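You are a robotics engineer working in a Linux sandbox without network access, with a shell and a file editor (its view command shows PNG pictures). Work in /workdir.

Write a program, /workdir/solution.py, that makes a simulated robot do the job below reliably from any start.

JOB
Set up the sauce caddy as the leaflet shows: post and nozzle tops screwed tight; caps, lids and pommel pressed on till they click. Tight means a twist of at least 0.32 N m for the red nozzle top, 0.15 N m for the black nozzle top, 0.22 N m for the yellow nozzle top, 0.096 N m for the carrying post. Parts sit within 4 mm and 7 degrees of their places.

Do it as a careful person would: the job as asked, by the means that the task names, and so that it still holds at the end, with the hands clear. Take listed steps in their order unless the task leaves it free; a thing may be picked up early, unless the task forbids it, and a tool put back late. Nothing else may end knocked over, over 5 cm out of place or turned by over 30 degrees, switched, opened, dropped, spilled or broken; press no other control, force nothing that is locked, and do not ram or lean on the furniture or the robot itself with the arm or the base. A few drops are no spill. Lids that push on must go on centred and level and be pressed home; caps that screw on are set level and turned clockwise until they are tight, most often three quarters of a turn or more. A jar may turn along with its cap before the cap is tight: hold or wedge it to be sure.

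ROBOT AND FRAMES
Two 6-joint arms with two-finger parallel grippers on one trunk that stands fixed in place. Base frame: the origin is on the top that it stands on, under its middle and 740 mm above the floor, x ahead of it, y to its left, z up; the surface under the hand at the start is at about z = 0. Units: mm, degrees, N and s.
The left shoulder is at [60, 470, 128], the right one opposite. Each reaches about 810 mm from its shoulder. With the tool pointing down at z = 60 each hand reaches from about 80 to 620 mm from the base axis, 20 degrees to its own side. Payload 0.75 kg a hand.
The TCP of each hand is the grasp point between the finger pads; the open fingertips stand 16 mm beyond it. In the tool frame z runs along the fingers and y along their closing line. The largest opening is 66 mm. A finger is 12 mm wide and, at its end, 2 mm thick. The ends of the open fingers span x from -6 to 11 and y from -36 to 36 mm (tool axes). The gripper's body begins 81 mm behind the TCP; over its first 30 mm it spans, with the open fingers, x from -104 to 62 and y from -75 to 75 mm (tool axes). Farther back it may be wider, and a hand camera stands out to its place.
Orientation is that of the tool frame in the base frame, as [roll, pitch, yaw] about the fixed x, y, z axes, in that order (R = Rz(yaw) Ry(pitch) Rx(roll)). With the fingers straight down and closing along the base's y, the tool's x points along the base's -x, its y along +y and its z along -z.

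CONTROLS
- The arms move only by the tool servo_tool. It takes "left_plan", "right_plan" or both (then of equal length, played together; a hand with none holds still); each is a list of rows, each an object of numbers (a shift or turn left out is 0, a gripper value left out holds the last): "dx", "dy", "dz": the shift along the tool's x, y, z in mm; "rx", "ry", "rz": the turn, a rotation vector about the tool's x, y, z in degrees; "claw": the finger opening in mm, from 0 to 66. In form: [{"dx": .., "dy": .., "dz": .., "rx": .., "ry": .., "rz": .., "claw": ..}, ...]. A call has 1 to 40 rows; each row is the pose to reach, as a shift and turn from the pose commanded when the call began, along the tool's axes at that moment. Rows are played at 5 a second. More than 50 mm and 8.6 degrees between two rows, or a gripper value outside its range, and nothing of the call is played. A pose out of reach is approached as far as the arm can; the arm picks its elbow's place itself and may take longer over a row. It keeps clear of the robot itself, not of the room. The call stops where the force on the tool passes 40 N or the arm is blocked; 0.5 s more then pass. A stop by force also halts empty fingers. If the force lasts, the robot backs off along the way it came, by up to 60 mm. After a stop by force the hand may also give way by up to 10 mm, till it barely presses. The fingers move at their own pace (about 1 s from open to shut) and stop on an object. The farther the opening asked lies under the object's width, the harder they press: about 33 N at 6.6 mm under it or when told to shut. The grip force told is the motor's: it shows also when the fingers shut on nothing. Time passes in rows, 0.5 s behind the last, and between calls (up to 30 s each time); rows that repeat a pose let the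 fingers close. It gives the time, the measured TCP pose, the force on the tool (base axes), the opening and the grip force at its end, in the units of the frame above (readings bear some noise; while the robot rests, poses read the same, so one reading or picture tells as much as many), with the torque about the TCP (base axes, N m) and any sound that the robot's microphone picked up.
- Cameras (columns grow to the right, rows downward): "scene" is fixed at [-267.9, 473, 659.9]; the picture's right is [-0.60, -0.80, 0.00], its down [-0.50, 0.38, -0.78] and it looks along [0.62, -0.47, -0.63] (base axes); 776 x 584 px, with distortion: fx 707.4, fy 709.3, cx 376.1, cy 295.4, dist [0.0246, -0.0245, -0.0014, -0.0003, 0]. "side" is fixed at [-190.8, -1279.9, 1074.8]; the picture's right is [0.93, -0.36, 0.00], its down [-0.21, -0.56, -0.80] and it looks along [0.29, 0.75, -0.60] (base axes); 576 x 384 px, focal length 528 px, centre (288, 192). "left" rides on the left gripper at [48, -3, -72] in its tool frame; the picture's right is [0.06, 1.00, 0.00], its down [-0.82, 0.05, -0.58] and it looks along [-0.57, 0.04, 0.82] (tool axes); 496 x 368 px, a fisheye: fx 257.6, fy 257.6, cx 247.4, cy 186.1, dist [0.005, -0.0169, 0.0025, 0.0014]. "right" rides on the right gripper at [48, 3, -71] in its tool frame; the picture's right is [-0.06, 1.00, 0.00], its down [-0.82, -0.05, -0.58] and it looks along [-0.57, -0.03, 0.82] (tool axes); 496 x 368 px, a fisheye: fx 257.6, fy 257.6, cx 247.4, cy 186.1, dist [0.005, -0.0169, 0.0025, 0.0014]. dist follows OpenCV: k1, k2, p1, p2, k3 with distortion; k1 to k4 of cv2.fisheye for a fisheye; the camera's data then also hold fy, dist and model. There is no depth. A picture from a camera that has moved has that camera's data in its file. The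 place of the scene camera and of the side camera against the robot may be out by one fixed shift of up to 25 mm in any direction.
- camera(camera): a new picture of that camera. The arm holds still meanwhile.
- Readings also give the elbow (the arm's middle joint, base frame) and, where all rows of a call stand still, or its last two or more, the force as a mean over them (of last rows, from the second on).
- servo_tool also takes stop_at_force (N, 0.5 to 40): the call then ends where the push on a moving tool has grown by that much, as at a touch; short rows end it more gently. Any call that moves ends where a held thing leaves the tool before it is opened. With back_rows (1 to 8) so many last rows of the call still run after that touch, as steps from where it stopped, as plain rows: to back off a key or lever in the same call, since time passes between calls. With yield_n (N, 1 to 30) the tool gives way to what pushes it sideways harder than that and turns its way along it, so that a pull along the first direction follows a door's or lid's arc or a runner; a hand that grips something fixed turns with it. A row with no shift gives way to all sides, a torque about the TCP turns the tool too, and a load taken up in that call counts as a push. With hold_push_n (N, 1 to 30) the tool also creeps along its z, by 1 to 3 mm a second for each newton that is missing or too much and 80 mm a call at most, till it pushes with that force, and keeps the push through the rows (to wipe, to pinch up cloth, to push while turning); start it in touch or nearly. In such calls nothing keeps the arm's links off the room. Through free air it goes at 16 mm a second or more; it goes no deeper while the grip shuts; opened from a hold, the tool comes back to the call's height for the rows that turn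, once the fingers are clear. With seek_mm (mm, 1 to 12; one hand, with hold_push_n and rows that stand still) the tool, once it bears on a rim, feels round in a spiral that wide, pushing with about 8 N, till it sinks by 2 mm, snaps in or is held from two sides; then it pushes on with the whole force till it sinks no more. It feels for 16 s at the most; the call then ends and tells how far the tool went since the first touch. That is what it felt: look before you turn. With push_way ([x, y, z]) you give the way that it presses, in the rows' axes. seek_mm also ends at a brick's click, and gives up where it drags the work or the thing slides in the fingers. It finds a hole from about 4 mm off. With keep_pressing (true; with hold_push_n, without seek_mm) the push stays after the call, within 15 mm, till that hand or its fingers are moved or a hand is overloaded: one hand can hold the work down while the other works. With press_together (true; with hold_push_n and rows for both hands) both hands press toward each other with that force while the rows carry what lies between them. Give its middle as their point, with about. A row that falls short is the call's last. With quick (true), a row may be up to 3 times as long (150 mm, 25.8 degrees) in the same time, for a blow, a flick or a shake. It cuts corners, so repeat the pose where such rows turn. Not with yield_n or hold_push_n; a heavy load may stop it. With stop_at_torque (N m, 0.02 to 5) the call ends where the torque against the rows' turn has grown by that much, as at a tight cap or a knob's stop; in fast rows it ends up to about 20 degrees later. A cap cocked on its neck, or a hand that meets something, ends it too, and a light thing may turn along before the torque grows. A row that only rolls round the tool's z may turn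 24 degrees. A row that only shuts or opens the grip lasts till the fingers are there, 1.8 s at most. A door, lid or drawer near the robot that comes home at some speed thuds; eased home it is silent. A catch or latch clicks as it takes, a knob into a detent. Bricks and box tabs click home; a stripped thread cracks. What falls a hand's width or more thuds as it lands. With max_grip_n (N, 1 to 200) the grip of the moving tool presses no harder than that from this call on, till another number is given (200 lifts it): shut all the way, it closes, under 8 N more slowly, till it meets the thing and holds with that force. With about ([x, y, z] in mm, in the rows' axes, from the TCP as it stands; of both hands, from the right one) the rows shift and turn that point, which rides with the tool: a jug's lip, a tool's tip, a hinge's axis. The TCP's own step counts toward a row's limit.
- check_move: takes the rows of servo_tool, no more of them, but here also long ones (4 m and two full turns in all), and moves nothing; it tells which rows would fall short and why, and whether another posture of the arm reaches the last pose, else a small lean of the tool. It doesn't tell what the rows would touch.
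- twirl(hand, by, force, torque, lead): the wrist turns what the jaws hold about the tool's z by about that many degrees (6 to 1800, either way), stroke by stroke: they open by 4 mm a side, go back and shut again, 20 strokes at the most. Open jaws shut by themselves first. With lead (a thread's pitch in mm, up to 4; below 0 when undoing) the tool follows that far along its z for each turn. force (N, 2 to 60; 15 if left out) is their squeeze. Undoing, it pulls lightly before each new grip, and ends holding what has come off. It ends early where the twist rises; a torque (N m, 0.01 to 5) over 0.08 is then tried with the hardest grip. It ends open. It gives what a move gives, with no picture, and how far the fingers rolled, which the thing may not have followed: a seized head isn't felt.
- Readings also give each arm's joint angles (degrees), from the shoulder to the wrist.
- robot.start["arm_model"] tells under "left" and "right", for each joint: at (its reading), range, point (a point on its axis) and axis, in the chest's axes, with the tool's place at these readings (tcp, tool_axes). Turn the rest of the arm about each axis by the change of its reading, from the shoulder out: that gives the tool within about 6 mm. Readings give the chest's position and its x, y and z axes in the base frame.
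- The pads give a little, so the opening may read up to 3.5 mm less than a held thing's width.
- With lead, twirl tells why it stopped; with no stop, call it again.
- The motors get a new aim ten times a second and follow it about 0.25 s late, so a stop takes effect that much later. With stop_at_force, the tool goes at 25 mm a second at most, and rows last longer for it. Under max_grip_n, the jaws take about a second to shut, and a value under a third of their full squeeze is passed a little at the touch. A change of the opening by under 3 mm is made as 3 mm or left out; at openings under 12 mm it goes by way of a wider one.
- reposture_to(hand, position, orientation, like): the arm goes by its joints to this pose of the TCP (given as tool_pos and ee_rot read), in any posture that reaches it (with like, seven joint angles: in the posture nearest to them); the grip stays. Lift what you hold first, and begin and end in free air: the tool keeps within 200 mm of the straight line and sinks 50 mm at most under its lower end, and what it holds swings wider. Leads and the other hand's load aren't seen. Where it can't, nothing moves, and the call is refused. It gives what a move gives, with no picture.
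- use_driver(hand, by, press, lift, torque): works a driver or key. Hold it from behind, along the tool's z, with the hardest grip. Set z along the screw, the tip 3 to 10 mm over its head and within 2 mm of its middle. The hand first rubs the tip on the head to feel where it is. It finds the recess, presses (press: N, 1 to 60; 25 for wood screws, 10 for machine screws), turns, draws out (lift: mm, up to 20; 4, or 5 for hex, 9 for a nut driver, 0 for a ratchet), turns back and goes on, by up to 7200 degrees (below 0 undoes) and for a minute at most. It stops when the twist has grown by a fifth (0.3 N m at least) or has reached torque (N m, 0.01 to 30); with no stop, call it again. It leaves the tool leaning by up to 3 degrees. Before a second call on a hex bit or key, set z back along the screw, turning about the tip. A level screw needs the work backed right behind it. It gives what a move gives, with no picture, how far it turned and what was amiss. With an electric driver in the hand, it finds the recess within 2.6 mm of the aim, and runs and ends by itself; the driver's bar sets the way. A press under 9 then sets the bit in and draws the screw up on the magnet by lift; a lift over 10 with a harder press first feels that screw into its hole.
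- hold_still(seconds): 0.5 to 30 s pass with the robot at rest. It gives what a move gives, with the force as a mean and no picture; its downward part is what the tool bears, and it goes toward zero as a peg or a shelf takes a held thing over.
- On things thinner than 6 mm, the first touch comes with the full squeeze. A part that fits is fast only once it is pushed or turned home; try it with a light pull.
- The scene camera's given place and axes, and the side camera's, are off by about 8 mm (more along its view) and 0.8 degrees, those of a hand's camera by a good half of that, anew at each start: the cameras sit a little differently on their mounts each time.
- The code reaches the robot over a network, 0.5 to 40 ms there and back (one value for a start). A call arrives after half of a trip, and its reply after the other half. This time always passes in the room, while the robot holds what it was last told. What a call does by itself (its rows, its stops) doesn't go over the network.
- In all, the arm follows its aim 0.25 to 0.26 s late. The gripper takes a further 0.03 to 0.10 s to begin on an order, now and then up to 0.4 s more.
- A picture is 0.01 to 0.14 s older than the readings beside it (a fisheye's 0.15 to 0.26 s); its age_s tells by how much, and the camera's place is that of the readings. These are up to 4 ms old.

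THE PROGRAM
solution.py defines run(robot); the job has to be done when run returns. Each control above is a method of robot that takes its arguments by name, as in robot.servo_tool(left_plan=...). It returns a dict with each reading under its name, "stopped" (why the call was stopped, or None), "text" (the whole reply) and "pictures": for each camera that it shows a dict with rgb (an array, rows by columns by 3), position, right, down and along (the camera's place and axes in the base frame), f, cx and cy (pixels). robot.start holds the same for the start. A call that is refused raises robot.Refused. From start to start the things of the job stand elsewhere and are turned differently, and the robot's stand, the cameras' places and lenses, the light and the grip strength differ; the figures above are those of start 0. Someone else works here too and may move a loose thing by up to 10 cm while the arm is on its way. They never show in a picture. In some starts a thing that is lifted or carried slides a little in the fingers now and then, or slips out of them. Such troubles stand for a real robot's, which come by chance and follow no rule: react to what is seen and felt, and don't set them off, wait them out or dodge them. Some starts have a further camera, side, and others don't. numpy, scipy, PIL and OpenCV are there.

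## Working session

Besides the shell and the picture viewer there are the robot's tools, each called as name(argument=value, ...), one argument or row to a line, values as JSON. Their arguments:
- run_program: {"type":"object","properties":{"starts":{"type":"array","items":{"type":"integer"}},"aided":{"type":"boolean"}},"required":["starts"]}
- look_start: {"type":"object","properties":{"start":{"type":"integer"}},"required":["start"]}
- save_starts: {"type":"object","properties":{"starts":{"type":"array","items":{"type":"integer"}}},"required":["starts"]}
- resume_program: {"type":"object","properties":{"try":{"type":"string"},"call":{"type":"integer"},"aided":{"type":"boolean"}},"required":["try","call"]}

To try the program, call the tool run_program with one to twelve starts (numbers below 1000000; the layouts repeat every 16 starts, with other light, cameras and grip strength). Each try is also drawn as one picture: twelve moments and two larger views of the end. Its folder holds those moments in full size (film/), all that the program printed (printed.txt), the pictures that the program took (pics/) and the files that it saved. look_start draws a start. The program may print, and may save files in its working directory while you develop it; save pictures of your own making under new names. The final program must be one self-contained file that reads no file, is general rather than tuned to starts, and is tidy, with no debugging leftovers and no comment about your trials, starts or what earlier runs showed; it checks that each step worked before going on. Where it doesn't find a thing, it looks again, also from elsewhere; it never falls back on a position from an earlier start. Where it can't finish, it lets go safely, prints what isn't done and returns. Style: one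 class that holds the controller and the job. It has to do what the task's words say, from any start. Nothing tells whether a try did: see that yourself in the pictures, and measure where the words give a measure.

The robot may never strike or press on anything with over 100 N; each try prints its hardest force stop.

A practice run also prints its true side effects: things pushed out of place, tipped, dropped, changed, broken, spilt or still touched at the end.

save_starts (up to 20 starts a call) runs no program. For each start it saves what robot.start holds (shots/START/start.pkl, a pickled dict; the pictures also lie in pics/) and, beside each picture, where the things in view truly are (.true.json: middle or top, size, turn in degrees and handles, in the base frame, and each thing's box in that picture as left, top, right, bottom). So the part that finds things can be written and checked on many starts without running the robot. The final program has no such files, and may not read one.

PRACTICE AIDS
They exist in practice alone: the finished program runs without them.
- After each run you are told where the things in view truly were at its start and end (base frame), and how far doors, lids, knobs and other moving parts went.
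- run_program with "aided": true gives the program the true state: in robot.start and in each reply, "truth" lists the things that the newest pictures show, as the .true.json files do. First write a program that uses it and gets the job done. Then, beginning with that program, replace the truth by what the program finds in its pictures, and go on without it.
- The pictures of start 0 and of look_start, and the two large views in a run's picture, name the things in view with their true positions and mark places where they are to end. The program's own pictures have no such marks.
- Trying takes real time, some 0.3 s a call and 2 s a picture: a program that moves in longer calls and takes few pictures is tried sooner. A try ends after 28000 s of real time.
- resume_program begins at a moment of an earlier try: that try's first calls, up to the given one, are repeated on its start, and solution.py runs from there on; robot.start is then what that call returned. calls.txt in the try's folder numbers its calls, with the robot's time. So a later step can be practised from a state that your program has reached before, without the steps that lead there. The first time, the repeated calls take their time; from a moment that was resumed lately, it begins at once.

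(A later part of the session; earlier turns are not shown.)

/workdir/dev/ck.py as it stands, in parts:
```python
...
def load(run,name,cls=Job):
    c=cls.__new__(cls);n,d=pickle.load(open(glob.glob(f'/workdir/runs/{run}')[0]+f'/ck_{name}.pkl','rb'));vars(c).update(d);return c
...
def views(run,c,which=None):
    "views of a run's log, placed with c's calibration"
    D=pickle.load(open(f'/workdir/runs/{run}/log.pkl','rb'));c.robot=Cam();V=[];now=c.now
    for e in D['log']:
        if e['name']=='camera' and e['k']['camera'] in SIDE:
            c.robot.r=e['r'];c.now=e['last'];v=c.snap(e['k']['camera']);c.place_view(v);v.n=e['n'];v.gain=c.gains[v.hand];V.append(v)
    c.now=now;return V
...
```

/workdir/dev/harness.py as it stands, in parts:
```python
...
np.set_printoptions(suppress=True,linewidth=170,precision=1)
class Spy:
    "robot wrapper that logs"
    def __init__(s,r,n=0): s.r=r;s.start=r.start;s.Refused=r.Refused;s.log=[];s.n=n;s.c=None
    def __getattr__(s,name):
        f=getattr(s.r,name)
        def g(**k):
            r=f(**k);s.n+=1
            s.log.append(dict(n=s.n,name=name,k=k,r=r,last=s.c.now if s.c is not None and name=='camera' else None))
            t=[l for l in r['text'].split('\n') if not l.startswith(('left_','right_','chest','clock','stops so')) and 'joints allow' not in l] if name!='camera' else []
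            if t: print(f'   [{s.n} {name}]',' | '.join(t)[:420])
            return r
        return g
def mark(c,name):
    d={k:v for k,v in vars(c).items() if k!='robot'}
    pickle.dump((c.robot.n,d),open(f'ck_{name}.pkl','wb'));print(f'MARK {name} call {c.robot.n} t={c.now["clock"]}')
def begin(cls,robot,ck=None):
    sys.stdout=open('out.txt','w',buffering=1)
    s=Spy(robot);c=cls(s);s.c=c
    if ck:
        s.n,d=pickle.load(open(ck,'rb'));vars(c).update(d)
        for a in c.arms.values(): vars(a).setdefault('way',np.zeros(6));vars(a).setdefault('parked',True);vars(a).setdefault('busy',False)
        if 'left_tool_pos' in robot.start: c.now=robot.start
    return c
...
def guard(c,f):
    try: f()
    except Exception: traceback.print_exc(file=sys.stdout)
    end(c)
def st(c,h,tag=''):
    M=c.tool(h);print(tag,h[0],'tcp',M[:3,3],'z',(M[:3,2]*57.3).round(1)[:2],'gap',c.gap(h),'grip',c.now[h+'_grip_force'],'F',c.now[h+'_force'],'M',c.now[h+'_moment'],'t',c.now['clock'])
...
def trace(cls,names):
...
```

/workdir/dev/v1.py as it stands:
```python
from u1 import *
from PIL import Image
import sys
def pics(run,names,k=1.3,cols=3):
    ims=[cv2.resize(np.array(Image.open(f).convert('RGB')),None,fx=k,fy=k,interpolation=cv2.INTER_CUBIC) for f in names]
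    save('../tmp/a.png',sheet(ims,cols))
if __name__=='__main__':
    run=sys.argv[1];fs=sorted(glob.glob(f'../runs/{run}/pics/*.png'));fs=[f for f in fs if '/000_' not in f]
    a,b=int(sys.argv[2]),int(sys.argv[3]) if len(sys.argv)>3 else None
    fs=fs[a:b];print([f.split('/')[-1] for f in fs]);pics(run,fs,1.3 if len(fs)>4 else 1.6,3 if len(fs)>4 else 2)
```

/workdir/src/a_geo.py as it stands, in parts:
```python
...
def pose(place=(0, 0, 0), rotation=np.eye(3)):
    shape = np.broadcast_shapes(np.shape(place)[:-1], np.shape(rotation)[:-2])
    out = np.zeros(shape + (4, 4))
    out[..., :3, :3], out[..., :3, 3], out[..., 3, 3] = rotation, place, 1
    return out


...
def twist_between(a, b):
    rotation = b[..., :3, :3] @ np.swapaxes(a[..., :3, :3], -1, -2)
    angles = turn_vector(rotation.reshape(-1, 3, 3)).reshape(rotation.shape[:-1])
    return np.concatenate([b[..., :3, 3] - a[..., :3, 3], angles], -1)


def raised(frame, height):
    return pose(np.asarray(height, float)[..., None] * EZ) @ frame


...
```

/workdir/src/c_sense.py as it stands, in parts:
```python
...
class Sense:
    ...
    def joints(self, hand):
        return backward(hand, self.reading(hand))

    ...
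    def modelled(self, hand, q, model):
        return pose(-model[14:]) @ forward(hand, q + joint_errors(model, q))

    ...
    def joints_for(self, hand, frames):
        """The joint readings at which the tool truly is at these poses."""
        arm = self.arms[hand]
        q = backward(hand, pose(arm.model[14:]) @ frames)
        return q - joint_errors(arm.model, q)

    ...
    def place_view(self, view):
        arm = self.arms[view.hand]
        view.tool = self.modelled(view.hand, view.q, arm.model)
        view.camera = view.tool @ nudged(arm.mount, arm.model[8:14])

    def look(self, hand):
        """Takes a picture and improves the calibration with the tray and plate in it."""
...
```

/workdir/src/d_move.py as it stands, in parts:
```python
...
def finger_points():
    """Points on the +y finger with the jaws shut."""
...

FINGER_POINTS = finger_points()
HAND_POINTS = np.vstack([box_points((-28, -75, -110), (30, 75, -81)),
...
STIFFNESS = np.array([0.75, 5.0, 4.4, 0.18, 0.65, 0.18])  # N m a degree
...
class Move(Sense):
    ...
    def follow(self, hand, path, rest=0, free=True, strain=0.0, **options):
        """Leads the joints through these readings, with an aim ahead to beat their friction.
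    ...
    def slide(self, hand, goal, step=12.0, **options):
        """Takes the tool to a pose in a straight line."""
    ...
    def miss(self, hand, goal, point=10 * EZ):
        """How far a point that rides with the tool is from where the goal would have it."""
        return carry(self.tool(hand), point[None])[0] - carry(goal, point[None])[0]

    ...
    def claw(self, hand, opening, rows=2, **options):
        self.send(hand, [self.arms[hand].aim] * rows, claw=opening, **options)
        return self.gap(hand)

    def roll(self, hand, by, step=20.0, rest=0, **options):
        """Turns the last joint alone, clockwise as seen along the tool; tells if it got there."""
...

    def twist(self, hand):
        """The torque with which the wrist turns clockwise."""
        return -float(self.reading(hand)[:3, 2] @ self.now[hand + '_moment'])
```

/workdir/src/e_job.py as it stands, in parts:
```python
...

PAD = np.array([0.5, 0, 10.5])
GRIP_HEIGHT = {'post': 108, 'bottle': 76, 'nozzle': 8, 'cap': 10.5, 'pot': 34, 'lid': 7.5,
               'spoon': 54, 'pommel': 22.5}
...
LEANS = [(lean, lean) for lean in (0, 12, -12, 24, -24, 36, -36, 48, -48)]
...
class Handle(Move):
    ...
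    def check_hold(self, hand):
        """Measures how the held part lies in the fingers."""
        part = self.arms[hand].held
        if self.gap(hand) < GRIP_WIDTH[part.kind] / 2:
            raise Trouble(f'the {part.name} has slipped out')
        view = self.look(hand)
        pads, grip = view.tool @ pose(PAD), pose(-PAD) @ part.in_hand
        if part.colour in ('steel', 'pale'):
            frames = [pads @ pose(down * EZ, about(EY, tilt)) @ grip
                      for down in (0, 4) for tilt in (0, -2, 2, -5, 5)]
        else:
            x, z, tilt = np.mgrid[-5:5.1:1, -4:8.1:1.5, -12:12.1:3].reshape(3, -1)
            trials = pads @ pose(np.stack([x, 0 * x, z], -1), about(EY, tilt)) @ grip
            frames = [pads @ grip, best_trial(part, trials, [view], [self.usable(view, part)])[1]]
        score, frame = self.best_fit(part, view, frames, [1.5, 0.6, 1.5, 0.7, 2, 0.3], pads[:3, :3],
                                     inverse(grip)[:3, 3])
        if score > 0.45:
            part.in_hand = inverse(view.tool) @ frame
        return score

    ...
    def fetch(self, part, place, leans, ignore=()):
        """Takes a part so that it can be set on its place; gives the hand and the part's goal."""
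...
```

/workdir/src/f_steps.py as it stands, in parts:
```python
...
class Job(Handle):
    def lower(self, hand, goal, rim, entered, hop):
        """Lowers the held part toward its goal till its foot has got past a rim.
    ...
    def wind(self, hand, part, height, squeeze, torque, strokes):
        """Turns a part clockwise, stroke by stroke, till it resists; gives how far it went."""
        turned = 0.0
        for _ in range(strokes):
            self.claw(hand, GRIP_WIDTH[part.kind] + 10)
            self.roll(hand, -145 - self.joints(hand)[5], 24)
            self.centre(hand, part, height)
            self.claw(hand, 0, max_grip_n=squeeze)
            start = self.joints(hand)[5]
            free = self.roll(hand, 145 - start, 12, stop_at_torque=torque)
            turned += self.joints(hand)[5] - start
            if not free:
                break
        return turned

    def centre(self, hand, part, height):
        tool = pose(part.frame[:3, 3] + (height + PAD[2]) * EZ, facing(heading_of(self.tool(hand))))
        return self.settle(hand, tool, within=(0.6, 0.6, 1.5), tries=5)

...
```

View /workdir/tmp/a.png

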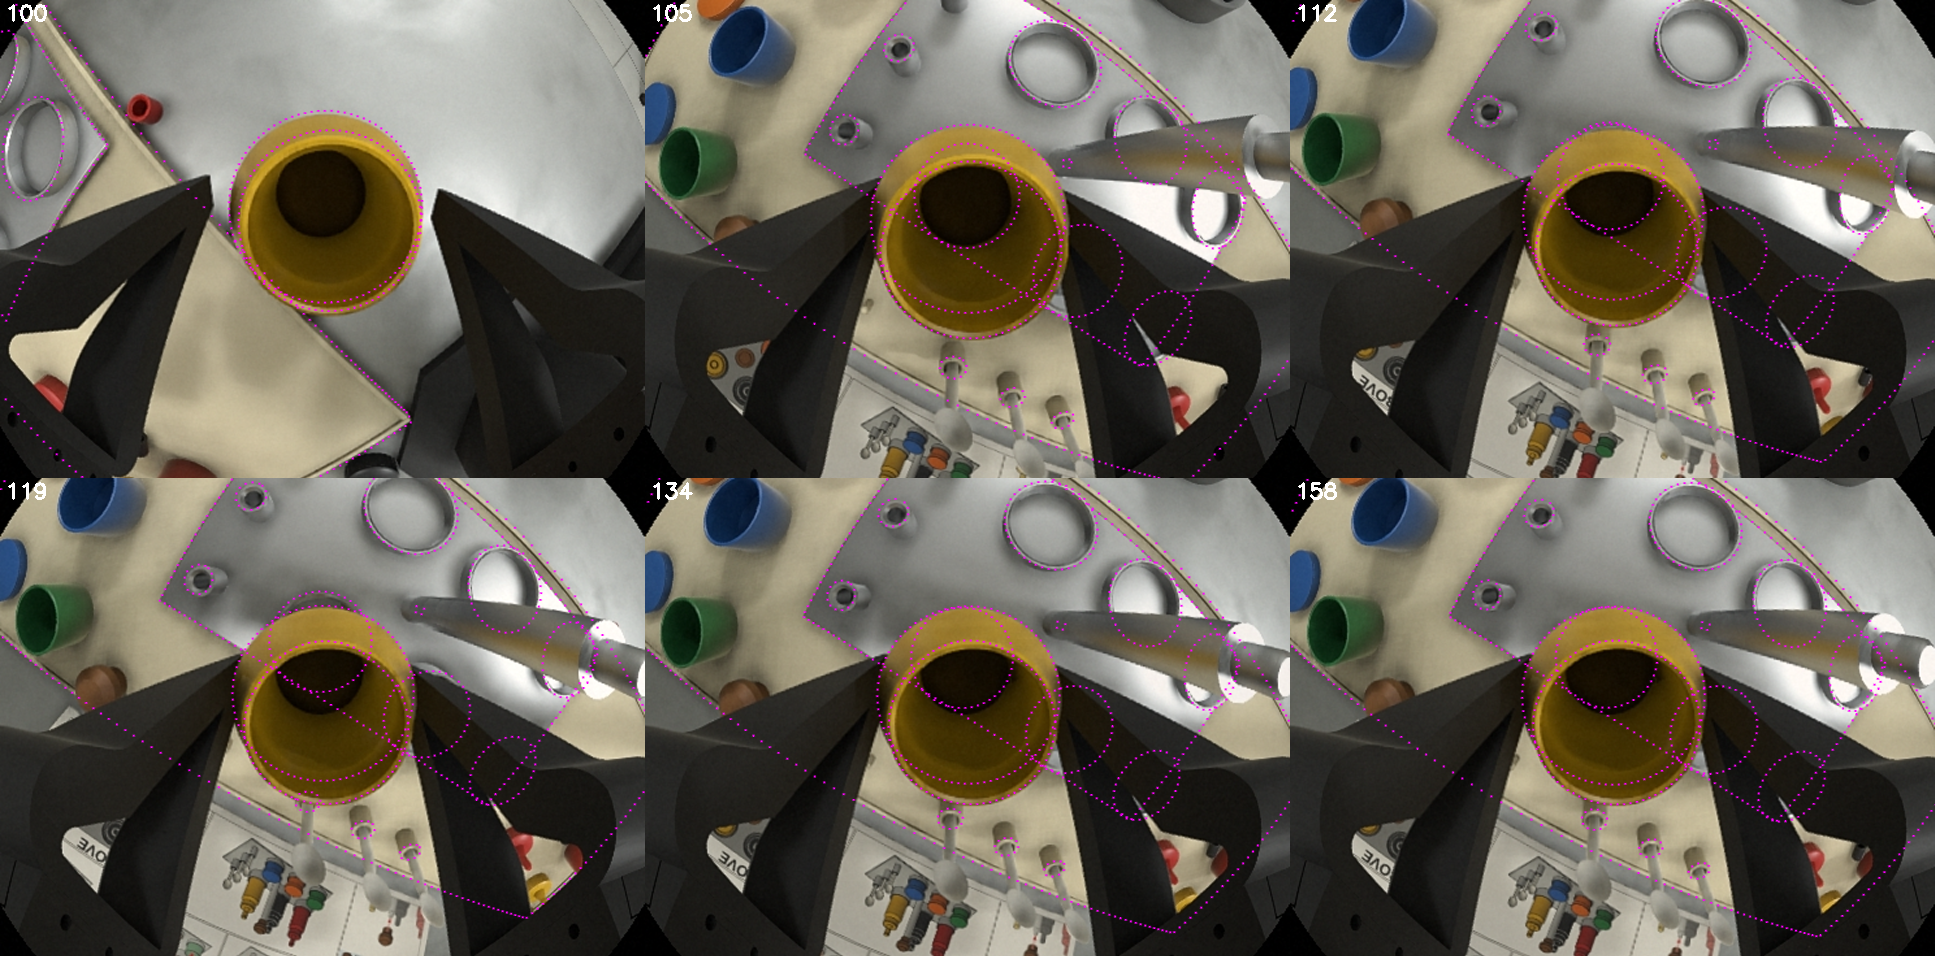

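```bash
cd /workdir && python - <<'E'
s=open('dev/harness.py').read()
s=s.replace("""last=s.c.now if s.c is not None and name=='camera' else None))""","""last=s.c.now if s.c is not None and name=='camera' else None,state=snapshot(s.c) if s.c is not None and name=='camera' else None))""")
s=s.replace("class Spy:","""def snapshot(c):
    return dict(parts={k:(p.frame,p.in_hand,p.done) for k,p in c.parts.items()},arms={h:(a.model.copy(),a.held and a.held.name) for h,a in c.arms.items()},gains=dict(c.gains),by=[f.name for f in traceback.extract_stack() if '/src/' in f.filename or 'solution' in f.filename])
def truth(c,*words):
    for e in c.robot.log[::-1]:
        if e['name']=='camera':
            return [(t['name'],np.round(t['centre'],1).tolist(),t.get('turn_deg',t.get('turned'))) for t in e['r'].get('truth',[]) if any(w in t['name'] for w in words)]
class Spy:""")
open('dev/harness.py','w').write(s)
s=open('dev/ck.py').read()
s=s.replace("v.n=e['n'];","v.n=e['n'];v.state=e.get('state');v.now=e['last'];v.truth=e['r'].get('truth');")
s+='''
def restore(c,v):
    "puts c into the state at view v"
    for k,(f,i,d) in v.state['parts'].items(): p=c.parts[k];p.frame,p.in_hand,p.done=f,i,d
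    for h,(m,n) in v.state['arms'].items(): c.arms[h].held=n and c.parts[n];c.arms[h].model=m.copy()
    c.now=v.now;c.place_view(v);v.gain=v.state['gains'][v.hand]
'''
open('dev/ck.py','w').write(s)
s=open('src/e_job.py').read()
s=s.replace("[1.5, 0.6, 1.5, 0.7, 2, 0.3]","[0.6, 0.3, 0.6, 0.3, 0.5, 0.1]")
open('src/e_job.py','w').write(s)
E
python -c "
import json;print(json.load(open('/workdir/shots/0/pics/000_scene.true.json')).__repr__()[:900])"
cat > solution.py <<'E'
import sys; sys.path[:0]=['/workdir/src','/workdir/dev']
from f_steps import *
from harness import *
def run(robot):
    c=begin(trace(Job,'take refit check_hold hand_over fetch shift settle lower wind tighten stand_in_ring'),robot,'/workdir/runs/026_start0/ck_red.pkl')
    def f():
        p,b=c.parts['red nozzle'],c.parts['red bottle']
        h,goal=c.fetch(p,b.frame[:3,3]*[1,1,0]+115*EZ,LEANS[:1])
        tool=c.lower(h,goal,14,9,1.5);st(c,h);foot=p.in_hand[:3,3];print(c.miss(h,tool,foot))
        c.slide(h,raised(tool,0),3,free=False,rest=1);st(c,h);print(c.miss(h,tool,foot))
        c.look(h);print(truth(c,'red sq','red noz'))
        c.claw(h,50);c.look(h);print(truth(c,'red sq','red noz'));mark(c,'set')
        c.arms[h].held,p.in_hand,p.frame=None,None,raised(goal,3)
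        c.roll(h,-145-c.joints(h)[5],24);c.centre(h,p,8);c.claw(h,0,max_grip_n=20);st(c,h)
        for k in range(9):
            c.roll(h,30,10,rest=3);c.look(h);print(round(c.joints(h)[5]),round(c.twist(h),2),c.tool(h)[:3,3],truth(c,'red sq','red noz'))
        mark(c,'stroke')
    guard(c,f)
E
```

```text
{'time_s': 0.0, 'things': [{'name': 'red squeeze bottle', 'centre': [328.0, 292.0, 66.0], 'size': [48.0, 48.0, 114.0], 'yaw': -123.0, 'tilt': 0, 'foot_top_z': [9.0, 123.0], 'box': [156, 358, 210, 451]}, {'name': 'black squeeze bottle', 'centre': [392.0, 144.0, 66.0], 'size': [48.0, 48.0, 114.0], 'yaw': 97.0, 'tilt': 0, 'foot_top_z': [9.0, 123.0], 'box': [246, 283, 288, 368]}, {'name': 'yellow squeeze bottle', 'centre': [133.0, 331.0, 57.0], 'size': [48.0, 48.0, 114.0], 'yaw': -159.0, 'tilt': 0, 'foot_top_z': [0.0, 114.0], 'box': [202, 498, 263, 598]}, {'name': 'green relish pot', 'centre': [407.0, -275.0, 31.0], 'size': [50.0, 49.0, 44.0], 'yaw': -90.0, 'tilt': 0, 'foot_top_z': [9.0, 53.0], 'box': [472, 217, 505, 256]}, {'name': 'relish spoon', 'centre': [427.0, 60.0, 60.0], 'size': [23.0, 8.0, 101.0], 'yaw': -90.0, 'tilt': 0, 'foot_top_z': [9.0, 110.0], 'box': [300, 263, 314, 309]}, {'n
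```

```bash
cd /workdir && sed -i "s/t.get('turn_deg',t.get('turned')))/t['yaw'],t['tilt'])/; s/return \[(t\['name'\],/return [(t['name'][:9],/" dev/harness.py && grep -n "yaw" dev/harness.py | head -3
```

```text
9:            return [(t['name'][:9],np.round(t['centre'],1).tolist(),t['yaw'],t['tilt']) for t in e['r'].get('truth',[]) if any(w in t['name'] for w in words)]
40:def sideview(c,h,target,dist,yaws,leans,minclear=6):
45:        for y in yaws:
```

resume_program(
  try="026_start0",
  call=182,
  aided=true,
)

```text
start 0: the program ran to its end; ended at 309 s after 43 calls; force stops 0; side effects: caddy top red is still touched; picture: runs/027_start0/film.png
truly, at the start (base frame, mm): red squeeze bottle middle [328.0, 292.0, 66.0], turned -123.0 degrees; black squeeze bottle middle [392.0, 144.0, 66.0], turned 97.0 degrees; yellow squeeze bottle middle [133.0, 331.0, 57.0], turned -159.0 degrees; green relish pot middle [407.0, -275.0, 31.0], turned -90.0 degrees; relish spoon middle [427.0, 60.0, 60.0], turned -90.0 degrees; orange relish pot middle [212.0, -292.0, 31.0], turned -44.0 degrees; relish spoon middle [427.0, 10.0, 60.0], turned -90.0 degrees; blue relish pot middle [341.0, -260.0, 31.0], turned -5.0 degrees; relish spoon middle [427.0, -40.0, 60.0], turned -90.0 degrees; red nozzle top middle [407.0, 218.0, 31.0], turned -90.0 degrees; red tip cap middle [154.0, 141.0, 7.0], turned 59.0 degrees; black nozzle top middle [205.0, 224.0, 31.0], turned 33.0 degrees; black tip cap middle [398.0, 368.0, 7.0], turned -128.0 degrees; yellow nozzle top middle [317.0, 218.0, 31.0], turned -90.0 degrees; yellow tip cap middle [362.0, 375.0, 7.0], turned 38.0 degrees; green pot lid middle [219.0, -373.0, 15.0], turned -177.0 degrees
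truly, at the end (base frame, mm): red squeeze bottle middle [337.0, 60.0, 78.0], turned -179.0 degrees; black squeeze bottle middle [327.0, -16.0, 72.0], turned 126.0 degrees; yellow squeeze bottle middle [326.0, -95.0, 72.0], turned 157.0 degrees; green relish pot middle [407.0, -275.0, 31.0], turned -90.0 degrees; relish spoon middle [427.0, 60.0, 60.0], turned -90.0 degrees; orange relish pot middle [212.0, -292.0, 31.0], turned -44.0 degrees; relish spoon middle [427.0, 10.0, 60.0], turned -90.0 degrees; blue relish pot middle [341.0, -260.0, 31.0], turned -5.0 degrees; relish spoon middle [427.0, -40.0, 60.0], turned -90.0 degrees; red nozzle top middle [355.0, 52.0, 148.0], turned -158.0 degrees; red tip cap middle [154.0, 141.0, 7.0], turned 59.0 degrees; black nozzle top middle [205.0, 224.0, 31.0], turned 33.0 degrees; yellow nozzle top middle [317.0, 218.0, 31.0], turned -90.0 degrees; yellow tip cap middle [362.0, 375.0, 7.0], turned 38.0 degrees; green pot lid middle [219.0, -373.0, 15.0], turned -177.0 degrees; orange pot lid middle [299.0, -381.0, 15.0], turned -82.0 degrees
```

```bash
cd /workdir && cat runs/027_start0/out.txt | cut -c1-220; cd dev; python v1.py 027_start0 0 9
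```

```text
  >take red nozzle left <[ 0.4  0.2 18.5] z[ -0.    0.  -57.3]> [182] t=261.9
    refit red nozzle -> 0.90 <[129.8 273.3   9. ] z[-0.   0.  57.3]> [184]
    settle left -> [ 2.1 -2.2 -0.6]  [184]
    settle left -> [-0.4 -0.6  1.8]  [185]
    refit red nozzle -> 0.67 <[129.4 272.9   8.9] z[-0.   0.  57.3]> [186]
    settle left -> [0.1 0.3 0.1]  [187]
  take red nozzle -> None <[129.4 272.9   8.9] z[-0.   0.  57.3]> [189]
fetch red nozzle -> (left,<[ 48.9 120.3 115. ] z[-0.   0.  57.3]>)  [189]
>lower left <[ 48.9 120.3 115. ] z[-0.   0.  57.3]> 14 9 1.50 [189] t=269.6
  check_hold left -> 0.96 <[ 1.  -0.1 17.5] z[  0.1   0.2 -57.3]> [191]
  settle left -> [0.5 0.1 0.6]  [195]
lower left -> <[ 49.8 120.6 132.5] z[ -0.1   0.2 -57.3]>  [196]
 l tcp [ 50.5 120.8 140. ] z [-0.1  0.2] gap 38.7 grip 32.8 F [5.2, -7.3, 14.2] M [0.53, 0.34, 0.03] t 276.7
[0.7 0.2 7.5]
 l tcp [ 50.3 120.9 139.9] z [ 0.2 -0.3] gap 38.7 grip 32.6 F [4.3, -5.2, 18.5] M [0.69, 0.48, 0.03] t 278.1
[0.6 0.1 7.3]
[('red squee', [326.0, 66.0, 72.0], -154.0, 0), ('red nozzl', [327.0, 66.0, 144.0], -105.0, 0)]
[('red squee', [326.0, 65.0, 72.0], -154.0, 0), ('red nozzl', [326.0, 65.0, 144.0], -105.0, 0)]
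MARK set call 200 t=279.3
   [201 servo_tool] left hand out of reach, approached as far as the arm can: row 5 (row 5: joint 6 at its end (1 is at the shoulder); short by 1.0 mm and 9.0 degrees)
   [206 servo_tool] left hand out of reach, approached as far as the arm can: row 2 (row 2: joint 6 at its end (1 is at the shoulder); short by 3.0 mm and 3.0 degrees)
settle left -> [ 6.6 -9.3  3.7]  [206]
 l tcp [ 54.1 113.2 139.9] z [  7.7 -10.6] gap 35.9 grip 17.6 F [4.2, -6.4, -0.7] M [-0.33, -0.17, -0.26] t 293.2
146 0.1 [ 46.2 108.1 141.3] [('red squee', [326.0, 66.0, 73.0], 179.0, 2), ('red nozzl', [323.0, 65.0, 145.0], -133.0, 3)]
116 -0.05 [ 46.4 109.1 140.9] [('red squee', [330.0, 66.0, 73.0], -180.0, 3), ('red nozzl', [333.0, 67.0, 145.0], -159.0, 2)]
   [212 servo_tool] stopped in row 6 (left hand): the held thing left the tool; the commanded pose is now the measured one
85 -0.03 [ 48.3 110.7 143.3] [('red squee', [336.0, 67.0, 76.0], 180.0, 12), ('red nozzl', [351.0, 69.0, 146.0], -166.0, 12)]
56 0.02 [ 46.  109.5 143. ] [('red squee', [336.0, 65.0, 76.0], -180.0, 13), ('red nozzl', [352.0, 66.0, 146.0], -166.0, 13)]
26 0.05 [ 45.4 109.2 143.1] [('red squee', [337.0, 64.0, 77.0], -179.0, 13), ('red nozzl', [353.0, 62.0, 147.0], -165.0, 13)]
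-4 0.08 [ 46.2 110.  143.2] [('red squee', [336.0, 64.0, 77.0], -180.0, 13), ('red nozzl', [352.0, 62.0, 147.0], -166.0, 13)]
-34 -0.0 [ 46.5 109.9 143.4] [('red squee', [337.0, 64.0, 77.0], -180.0, 13), ('red nozzl', [353.0, 61.0, 147.0], -166.0, 13)]
-64 0.04 [ 44.1 108.9 143.2] [('red squee', [337.0, 62.0, 78.0], -179.0, 15), ('red nozzl', [354.0, 56.0, 147.0], -165.0, 15)]
-95 0.04 [ 42.4 108.9 142.9] [('red squee', [337.0, 60.0, 78.0], -179.0, 15), ('red nozzl', [355.0, 52.0, 148.0], -158.0, 16)]
MARK stroke call 225 t=309.3
MARK end call 225 t=309.3
['215_left.png', '217_left.png', '219_left.png', '224_left.png', '232_left.png', '234_left.png', '244_left.png', '246_left.png', '248_left.png']
```

View /workdir/tmp/a.png

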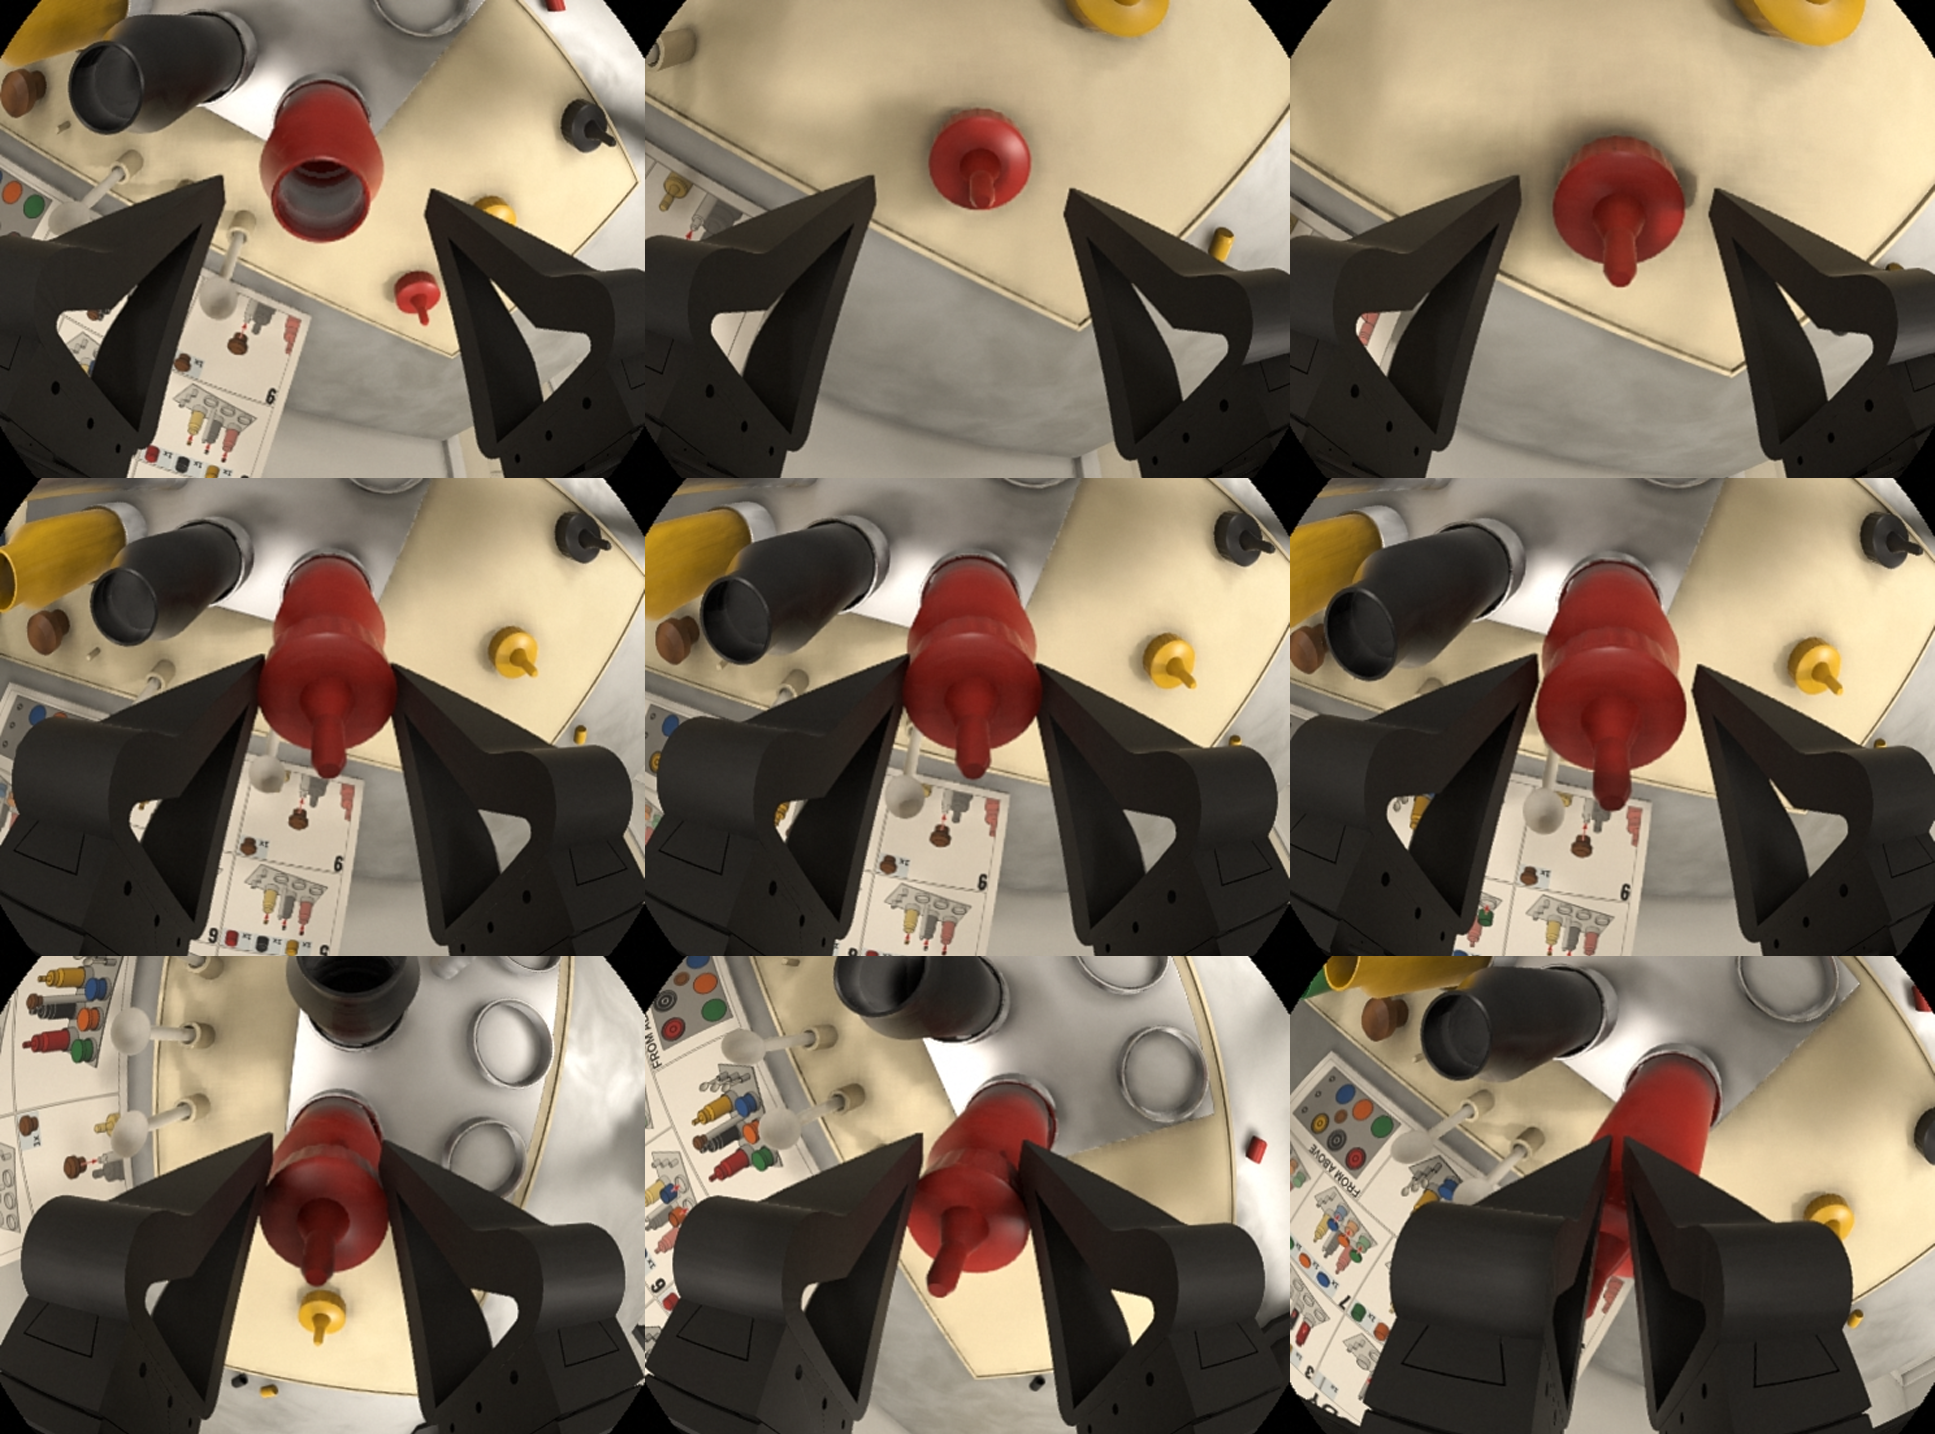

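```bash
cd /workdir
python - <<'E'
s=open('src/d_move.py').read()
s=s.replace('''    def twist(self, hand):''','''    def rolled(self, hand):
        """The last joint's angle, clockwise as seen along the tool."""
        return -SIDE[hand] * self.joints(hand)[5]

    def bear(self, hand, goal, force, point=PAD, **options):
        """Strains the joints so that the tool, if it is held at the goal, exerts this force."""
        q, model, spot = self.joints_for(hand, goal), self.arms[hand].model, pose(point)
        here = self.modelled(hand, q, model) @ spot
        levers = twist_between(here, self.modelled(hand, q + 0.01 * np.eye(6), model) @ spot) / 0.01
        strain = np.degrees(levers[:, :3] @ force) / 1000 / STIFFNESS
        return self.follow(hand, [q], free=False, strain=strain, **options)

    def twist(self, hand):''')
s=s.replace("FINGER_POINTS = finger_points()","PAD = np.array([0.5, 0, 10.5])\nFINGER_POINTS = finger_points()")
open('src/d_move.py','w').write(s)
s=open('src/e_job.py').read()
s=s.replace("PAD = np.array([0.5, 0, 10.5])\n","")
open('src/e_job.py','w').write(s)
s=open('src/f_steps.py').read()
s=s.replace("self.joints(hand)[5]","self.rolled(hand)")
open('src/f_steps.py','w').write(s)
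E
cat > solution.py <<'E'
import sys; sys.path[:0]=['/workdir/src','/workdir/dev']
from f_steps import *
from harness import *
def run(robot):
    c=begin(trace(Job,'settle'),robot,'/workdir/runs/027_start0/ck_set.pkl')
    def f():
        p,b=c.parts['red nozzle'],c.parts['red bottle'];h='left'
        c.arms[h].held,p.in_hand,p.frame=None,None,pose(b.frame[:3,3]*[1,1,0]+122*EZ)
        for N in (8,14,20):
            c.roll(h,-145-c.rolled(h),24);c.centre(h,p,8);c.claw(h,0,max_grip_n=200);st(c,h)
            c.bear(h,c.tool(h),-N*EZ,rest=2);st(c,h,'pressed')
            for k in range(7):
                c.roll(h,40,10,rest=3);c.look(h);print(round(c.rolled(h)),round(c.twist(h),2),c.tool(h)[:3,3],c.now[h+'_force'],truth(c,'red sq','red noz'))
            c.bear(h,c.tool(h),0*EZ,rest=1);c.claw(h,50);mark(c,f'stroke{N}')
            p.frame[2,3]-=2
    guard(c,f)
E
```

```text
(no output)
```

resume_program(
  try="027_start0",
  call=200,
  aided=true,
)

```text
start 0: the program ran to its end; ended at 348 s after 66 calls; force stops 0; side effects: none; picture: runs/028_start0/film.png
truly, at the start (base frame, mm): red squeeze bottle middle [328.0, 292.0, 66.0], turned -123.0 degrees; black squeeze bottle middle [392.0, 144.0, 66.0], turned 97.0 degrees; yellow squeeze bottle middle [133.0, 331.0, 57.0], turned -159.0 degrees; green relish pot middle [407.0, -275.0, 31.0], turned -90.0 degrees; relish spoon middle [427.0, 60.0, 60.0], turned -90.0 degrees; orange relish pot middle [212.0, -292.0, 31.0], turned -44.0 degrees; relish spoon middle [427.0, 10.0, 60.0], turned -90.0 degrees; blue relish pot middle [341.0, -260.0, 31.0], turned -5.0 degrees; relish spoon middle [427.0, -40.0, 60.0], turned -90.0 degrees; red nozzle top middle [407.0, 218.0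, 31.0], turned -90.0 degrees; red tip cap middle [154.0, 141.0, 7.0], turned 59.0 degrees; black nozzle top middle [205.0, 224.0, 31.0], turned 33.0 degrees; black tip cap middle [398.0, 368.0, 7.0], turned -128.0 degrees; yellow nozzle top middle [317.0, 218.0, 31.0], turned -90.0 degrees; yellow tip cap middle [362.0, 375.0, 7.0], turned 38.0 degrees; green pot lid middle [219.0, -373.0, 15.0], turned -177.0 degrees
truly, at the end (base frame, mm): red squeeze bottle middle [325.0, 65.0, 72.0], turned 65.0 degrees; black squeeze bottle middle [327.0, -16.0, 72.0], turned 126.0 degrees; yellow squeeze bottle middle [326.0, -95.0, 72.0], turned 157.0 degrees; green relish pot middle [407.0, -275.0, 31.0], turned -90.0 degrees; relish spoon middle [427.0, 60.0, 60.0], turned -90.0 degrees; orange relish pot middle [212.0, -292.0, 31.0], turned -44.0 degrees; relish spoon middle [427.0, 10.0, 60.0], turned -90.0 degrees; blue relish pot middle [341.0, -260.0, 31.0], turned -5.0 degrees; relish spoon middle [427.0, -40.0, 60.0], turned -90.0 degrees; red nozzle top middle [325.0, 65.0, 139.0], turned 136.0 degrees; red tip cap middle [154.0, 141.0, 7.0], turned 59.0 degrees; black nozzle top middle [205.0, 224.0, 31.0], turned 33.0 degrees; black tip cap middle [398.0, 368.0, 7.0], turned -128.0 degrees; yellow nozzle top middle [317.0, 218.0, 31.0], turned -90.0 degrees; yellow tip cap middle [362.0, 375.0, 7.0], turned 38.0 degrees; green pot lid middle [219.0, -373.0, 15.0], turned -177.0 degrees
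```

```bash
cd /workdir && cat runs/028_start0/out.txt | cut -c1-220; head -3 runs/027_start0/calls.txt; tail -3 runs/027_start0/calls.txt
```

```text
settle left -> [ 0.2 -0.1 -0.5]  [206]
 l tcp [ 49.3 120.7 140.1] z [0.  0.2] gap 37.7 grip 33.0 F [-6.0, 8.9, 0.0] M [-0.08, -0.16, 0.03] t 285.8
pressed l tcp [ 49.4 120.6 139.9] z [0.  0.2] gap 37.7 grip 33.3 F [-3.1, 4.6, 3.8] M [-0.01, -0.06, 0.01] t 286.9
-105 0.07 [ 50.1 120.9 139.5] [-2.8, 3.2, 6.3] [('red squee', [327.0, 66.0, 72.0], -159.0, 0), ('red nozzl', [328.0, 66.0, 144.0], -145.0, 0)]
-65 0.07 [ 50.4 120.3 139.4] [2.9, -2.8, 9.0] [('red squee', [327.0, 66.0, 72.0], -160.0, 1), ('red nozzl', [327.0, 65.0, 144.0], 175.0, 1)]
-25 0.06 [ 50.  119.8 139.1] [0.6, 1.2, 7.9] [('red squee', [327.0, 66.0, 72.0], -161.0, 1), ('red nozzl', [327.0, 65.0, 143.0], 135.0, 1)]
15 0.06 [ 49.4 119.2 138.8] [0.1, 0.5, 7.3] [('red squee', [327.0, 66.0, 72.0], -165.0, 1), ('red nozzl', [327.0, 65.0, 143.0], 95.0, 1)]
55 0.07 [ 49.3 119.  138.5] [1.3, -2.6, 9.1] [('red squee', [328.0, 65.0, 72.0], 171.0, 0), ('red nozzl', [327.0, 65.0, 143.0], 55.0, 1)]
95 0.04 [ 49.  119.1 138.2] [0.3, -0.2, 4.5] [('red squee', [328.0, 65.0, 72.0], 163.0, 0), ('red nozzl', [327.0, 65.0, 143.0], 15.0, 0)]
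135 0.03 [ 48.6 119.1 138.1] [-0.6, 0.6, 5.7] [('red squee', [327.0, 65.0, 72.0], 139.0, 0), ('red nozzl', [327.0, 65.0, 142.0], -25.0, 0)]
MARK stroke8 call 224 t=302.9
settle left -> [-0.2  0.2 -0.1]  [226]
 l tcp [ 48.5 120.9 138.6] z [-0.2 -0. ] gap 38.7 grip 33.1 F [9.6, -15.1, 2.0] M [0.33, 0.12, 0.02] t 307.7
pressed l tcp [ 48.  121.8 138.2] z [-0.1 -0.1] gap 38.7 grip 32.6 F [3.2, -4.0, 7.6] M [-0.31, -0.32, -0.02] t 308.8
-105 0.09 [ 48.6 122.5 137.9] [-1.1, 2.3, 3.4] [('red squee', [326.0, 66.0, 72.0], 136.0, 1), ('red nozzl', [325.0, 67.0, 142.0], -65.0, 1)]
-65 0.06 [ 49.4 122.  137.6] [2.7, -3.9, 5.9] [('red squee', [326.0, 66.0, 72.0], 135.0, 1), ('red nozzl', [326.0, 67.0, 142.0], -105.0, 1)]
-25 0.1 [ 48.9 121.4 137.5] [2.9, -3.6, 5.0] [('red squee', [326.0, 67.0, 72.0], 135.0, 1), ('red nozzl', [325.0, 68.0, 142.0], -145.0, 1)]
15 0.02 [ 48.7 121.5 137.3] [4.0, -7.9, 8.2] [('red squee', [326.0, 67.0, 72.0], 134.0, 2), ('red nozzl', [326.0, 69.0, 142.0], 175.0, 1)]
56 0.07 [ 48.9 121.7 137.1] [0.2, -0.3, 5.0] [('red squee', [326.0, 67.0, 73.0], 133.0, 2), ('red nozzl', [327.0, 69.0, 141.0], 135.0, 2)]
95 0.06 [ 49.1 121.9 136.9] [1.5, -2.1, 3.4] [('red squee', [327.0, 67.0, 73.0], 132.0, 2), ('red nozzl', [329.0, 69.0, 141.0], 95.0, 2)]
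135 0.04 [ 48.4 122.3 136.4] [0.1, -1.9, 4.1] [('red squee', [327.0, 67.0, 72.0], 120.0, 1), ('red nozzl', [328.0, 67.0, 141.0], 55.0, 1)]
MARK stroke14 call 244 t=324.8
settle left -> [-0.1 -0.4 -0.5]  [248]
 l tcp [ 48.4 119.6 136.2] z [ 0.3 -0.1] gap 38.2 grip 33.0 F [10.4, -15.6, 1.0] M [0.21, 0.29, 0.03] t 331.0
pressed l tcp [ 48.2 120.3 136.2] z [ 0.4 -0.2] gap 38.2 grip 33.0 F [3.5, -5.6, 15.1] M [-0.22, -0.25, 0.03] t 332.1
-105 0.07 [ 47.  120.  135.7] [5.2, -8.5, 15.7] [('red squee', [326.0, 67.0, 72.0], 119.0, 0), ('red nozzl', [326.0, 67.0, 140.0], 15.0, 0)]
-65 -0.03 [ 46.1 120.1 135.4] [2.1, -3.8, 14.7] [('red squee', [326.0, 66.0, 72.0], 118.0, 0), ('red nozzl', [325.0, 66.0, 140.0], -25.0, 1)]
-25 0.02 [ 45.7 120.8 135.2] [4.9, -7.6, 15.8] [('red squee', [325.0, 66.0, 72.0], 117.0, 1), ('red nozzl', [325.0, 66.0, 139.0], -65.0, 1)]
15 0.08 [ 46.1 121.6 134.8] [3.6, -4.4, 17.1] [('red squee', [325.0, 66.0, 72.0], 116.0, 1), ('red nozzl', [324.0, 66.0, 139.0], -105.0, 1)]
55 0.08 [ 46.9 122.4 134.3] [-4.6, 8.0, 9.8] [('red squee', [325.0, 66.0, 72.0], 115.0, 1), ('red nozzl', [324.0, 67.0, 139.0], -145.0, 1)]
95 0.15 [ 47.8 121.6 134.5] [4.6, -6.1, 14.3] [('red squee', [325.0, 66.0, 72.0], 104.0, 1), ('red nozzl', [325.0, 67.0, 139.0], 176.0, 1)]
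135 0.12 [ 48.2 121.  134.4] [-3.3, 3.8, 10.2] [('red squee', [325.0, 66.0, 72.0], 65.0, 1), ('red nozzl', [325.0, 67.0, 139.0], 136.0, 1)]
MARK stroke20 call 266 t=348.1
MARK end call 266 t=348.1
1 0.8 s reposture_to
2 1.9 s servo_tool
3 2.6 s reposture_to
223 307.5 s camera
224 309.3 s servo_tool
225 309.3 s camera
```

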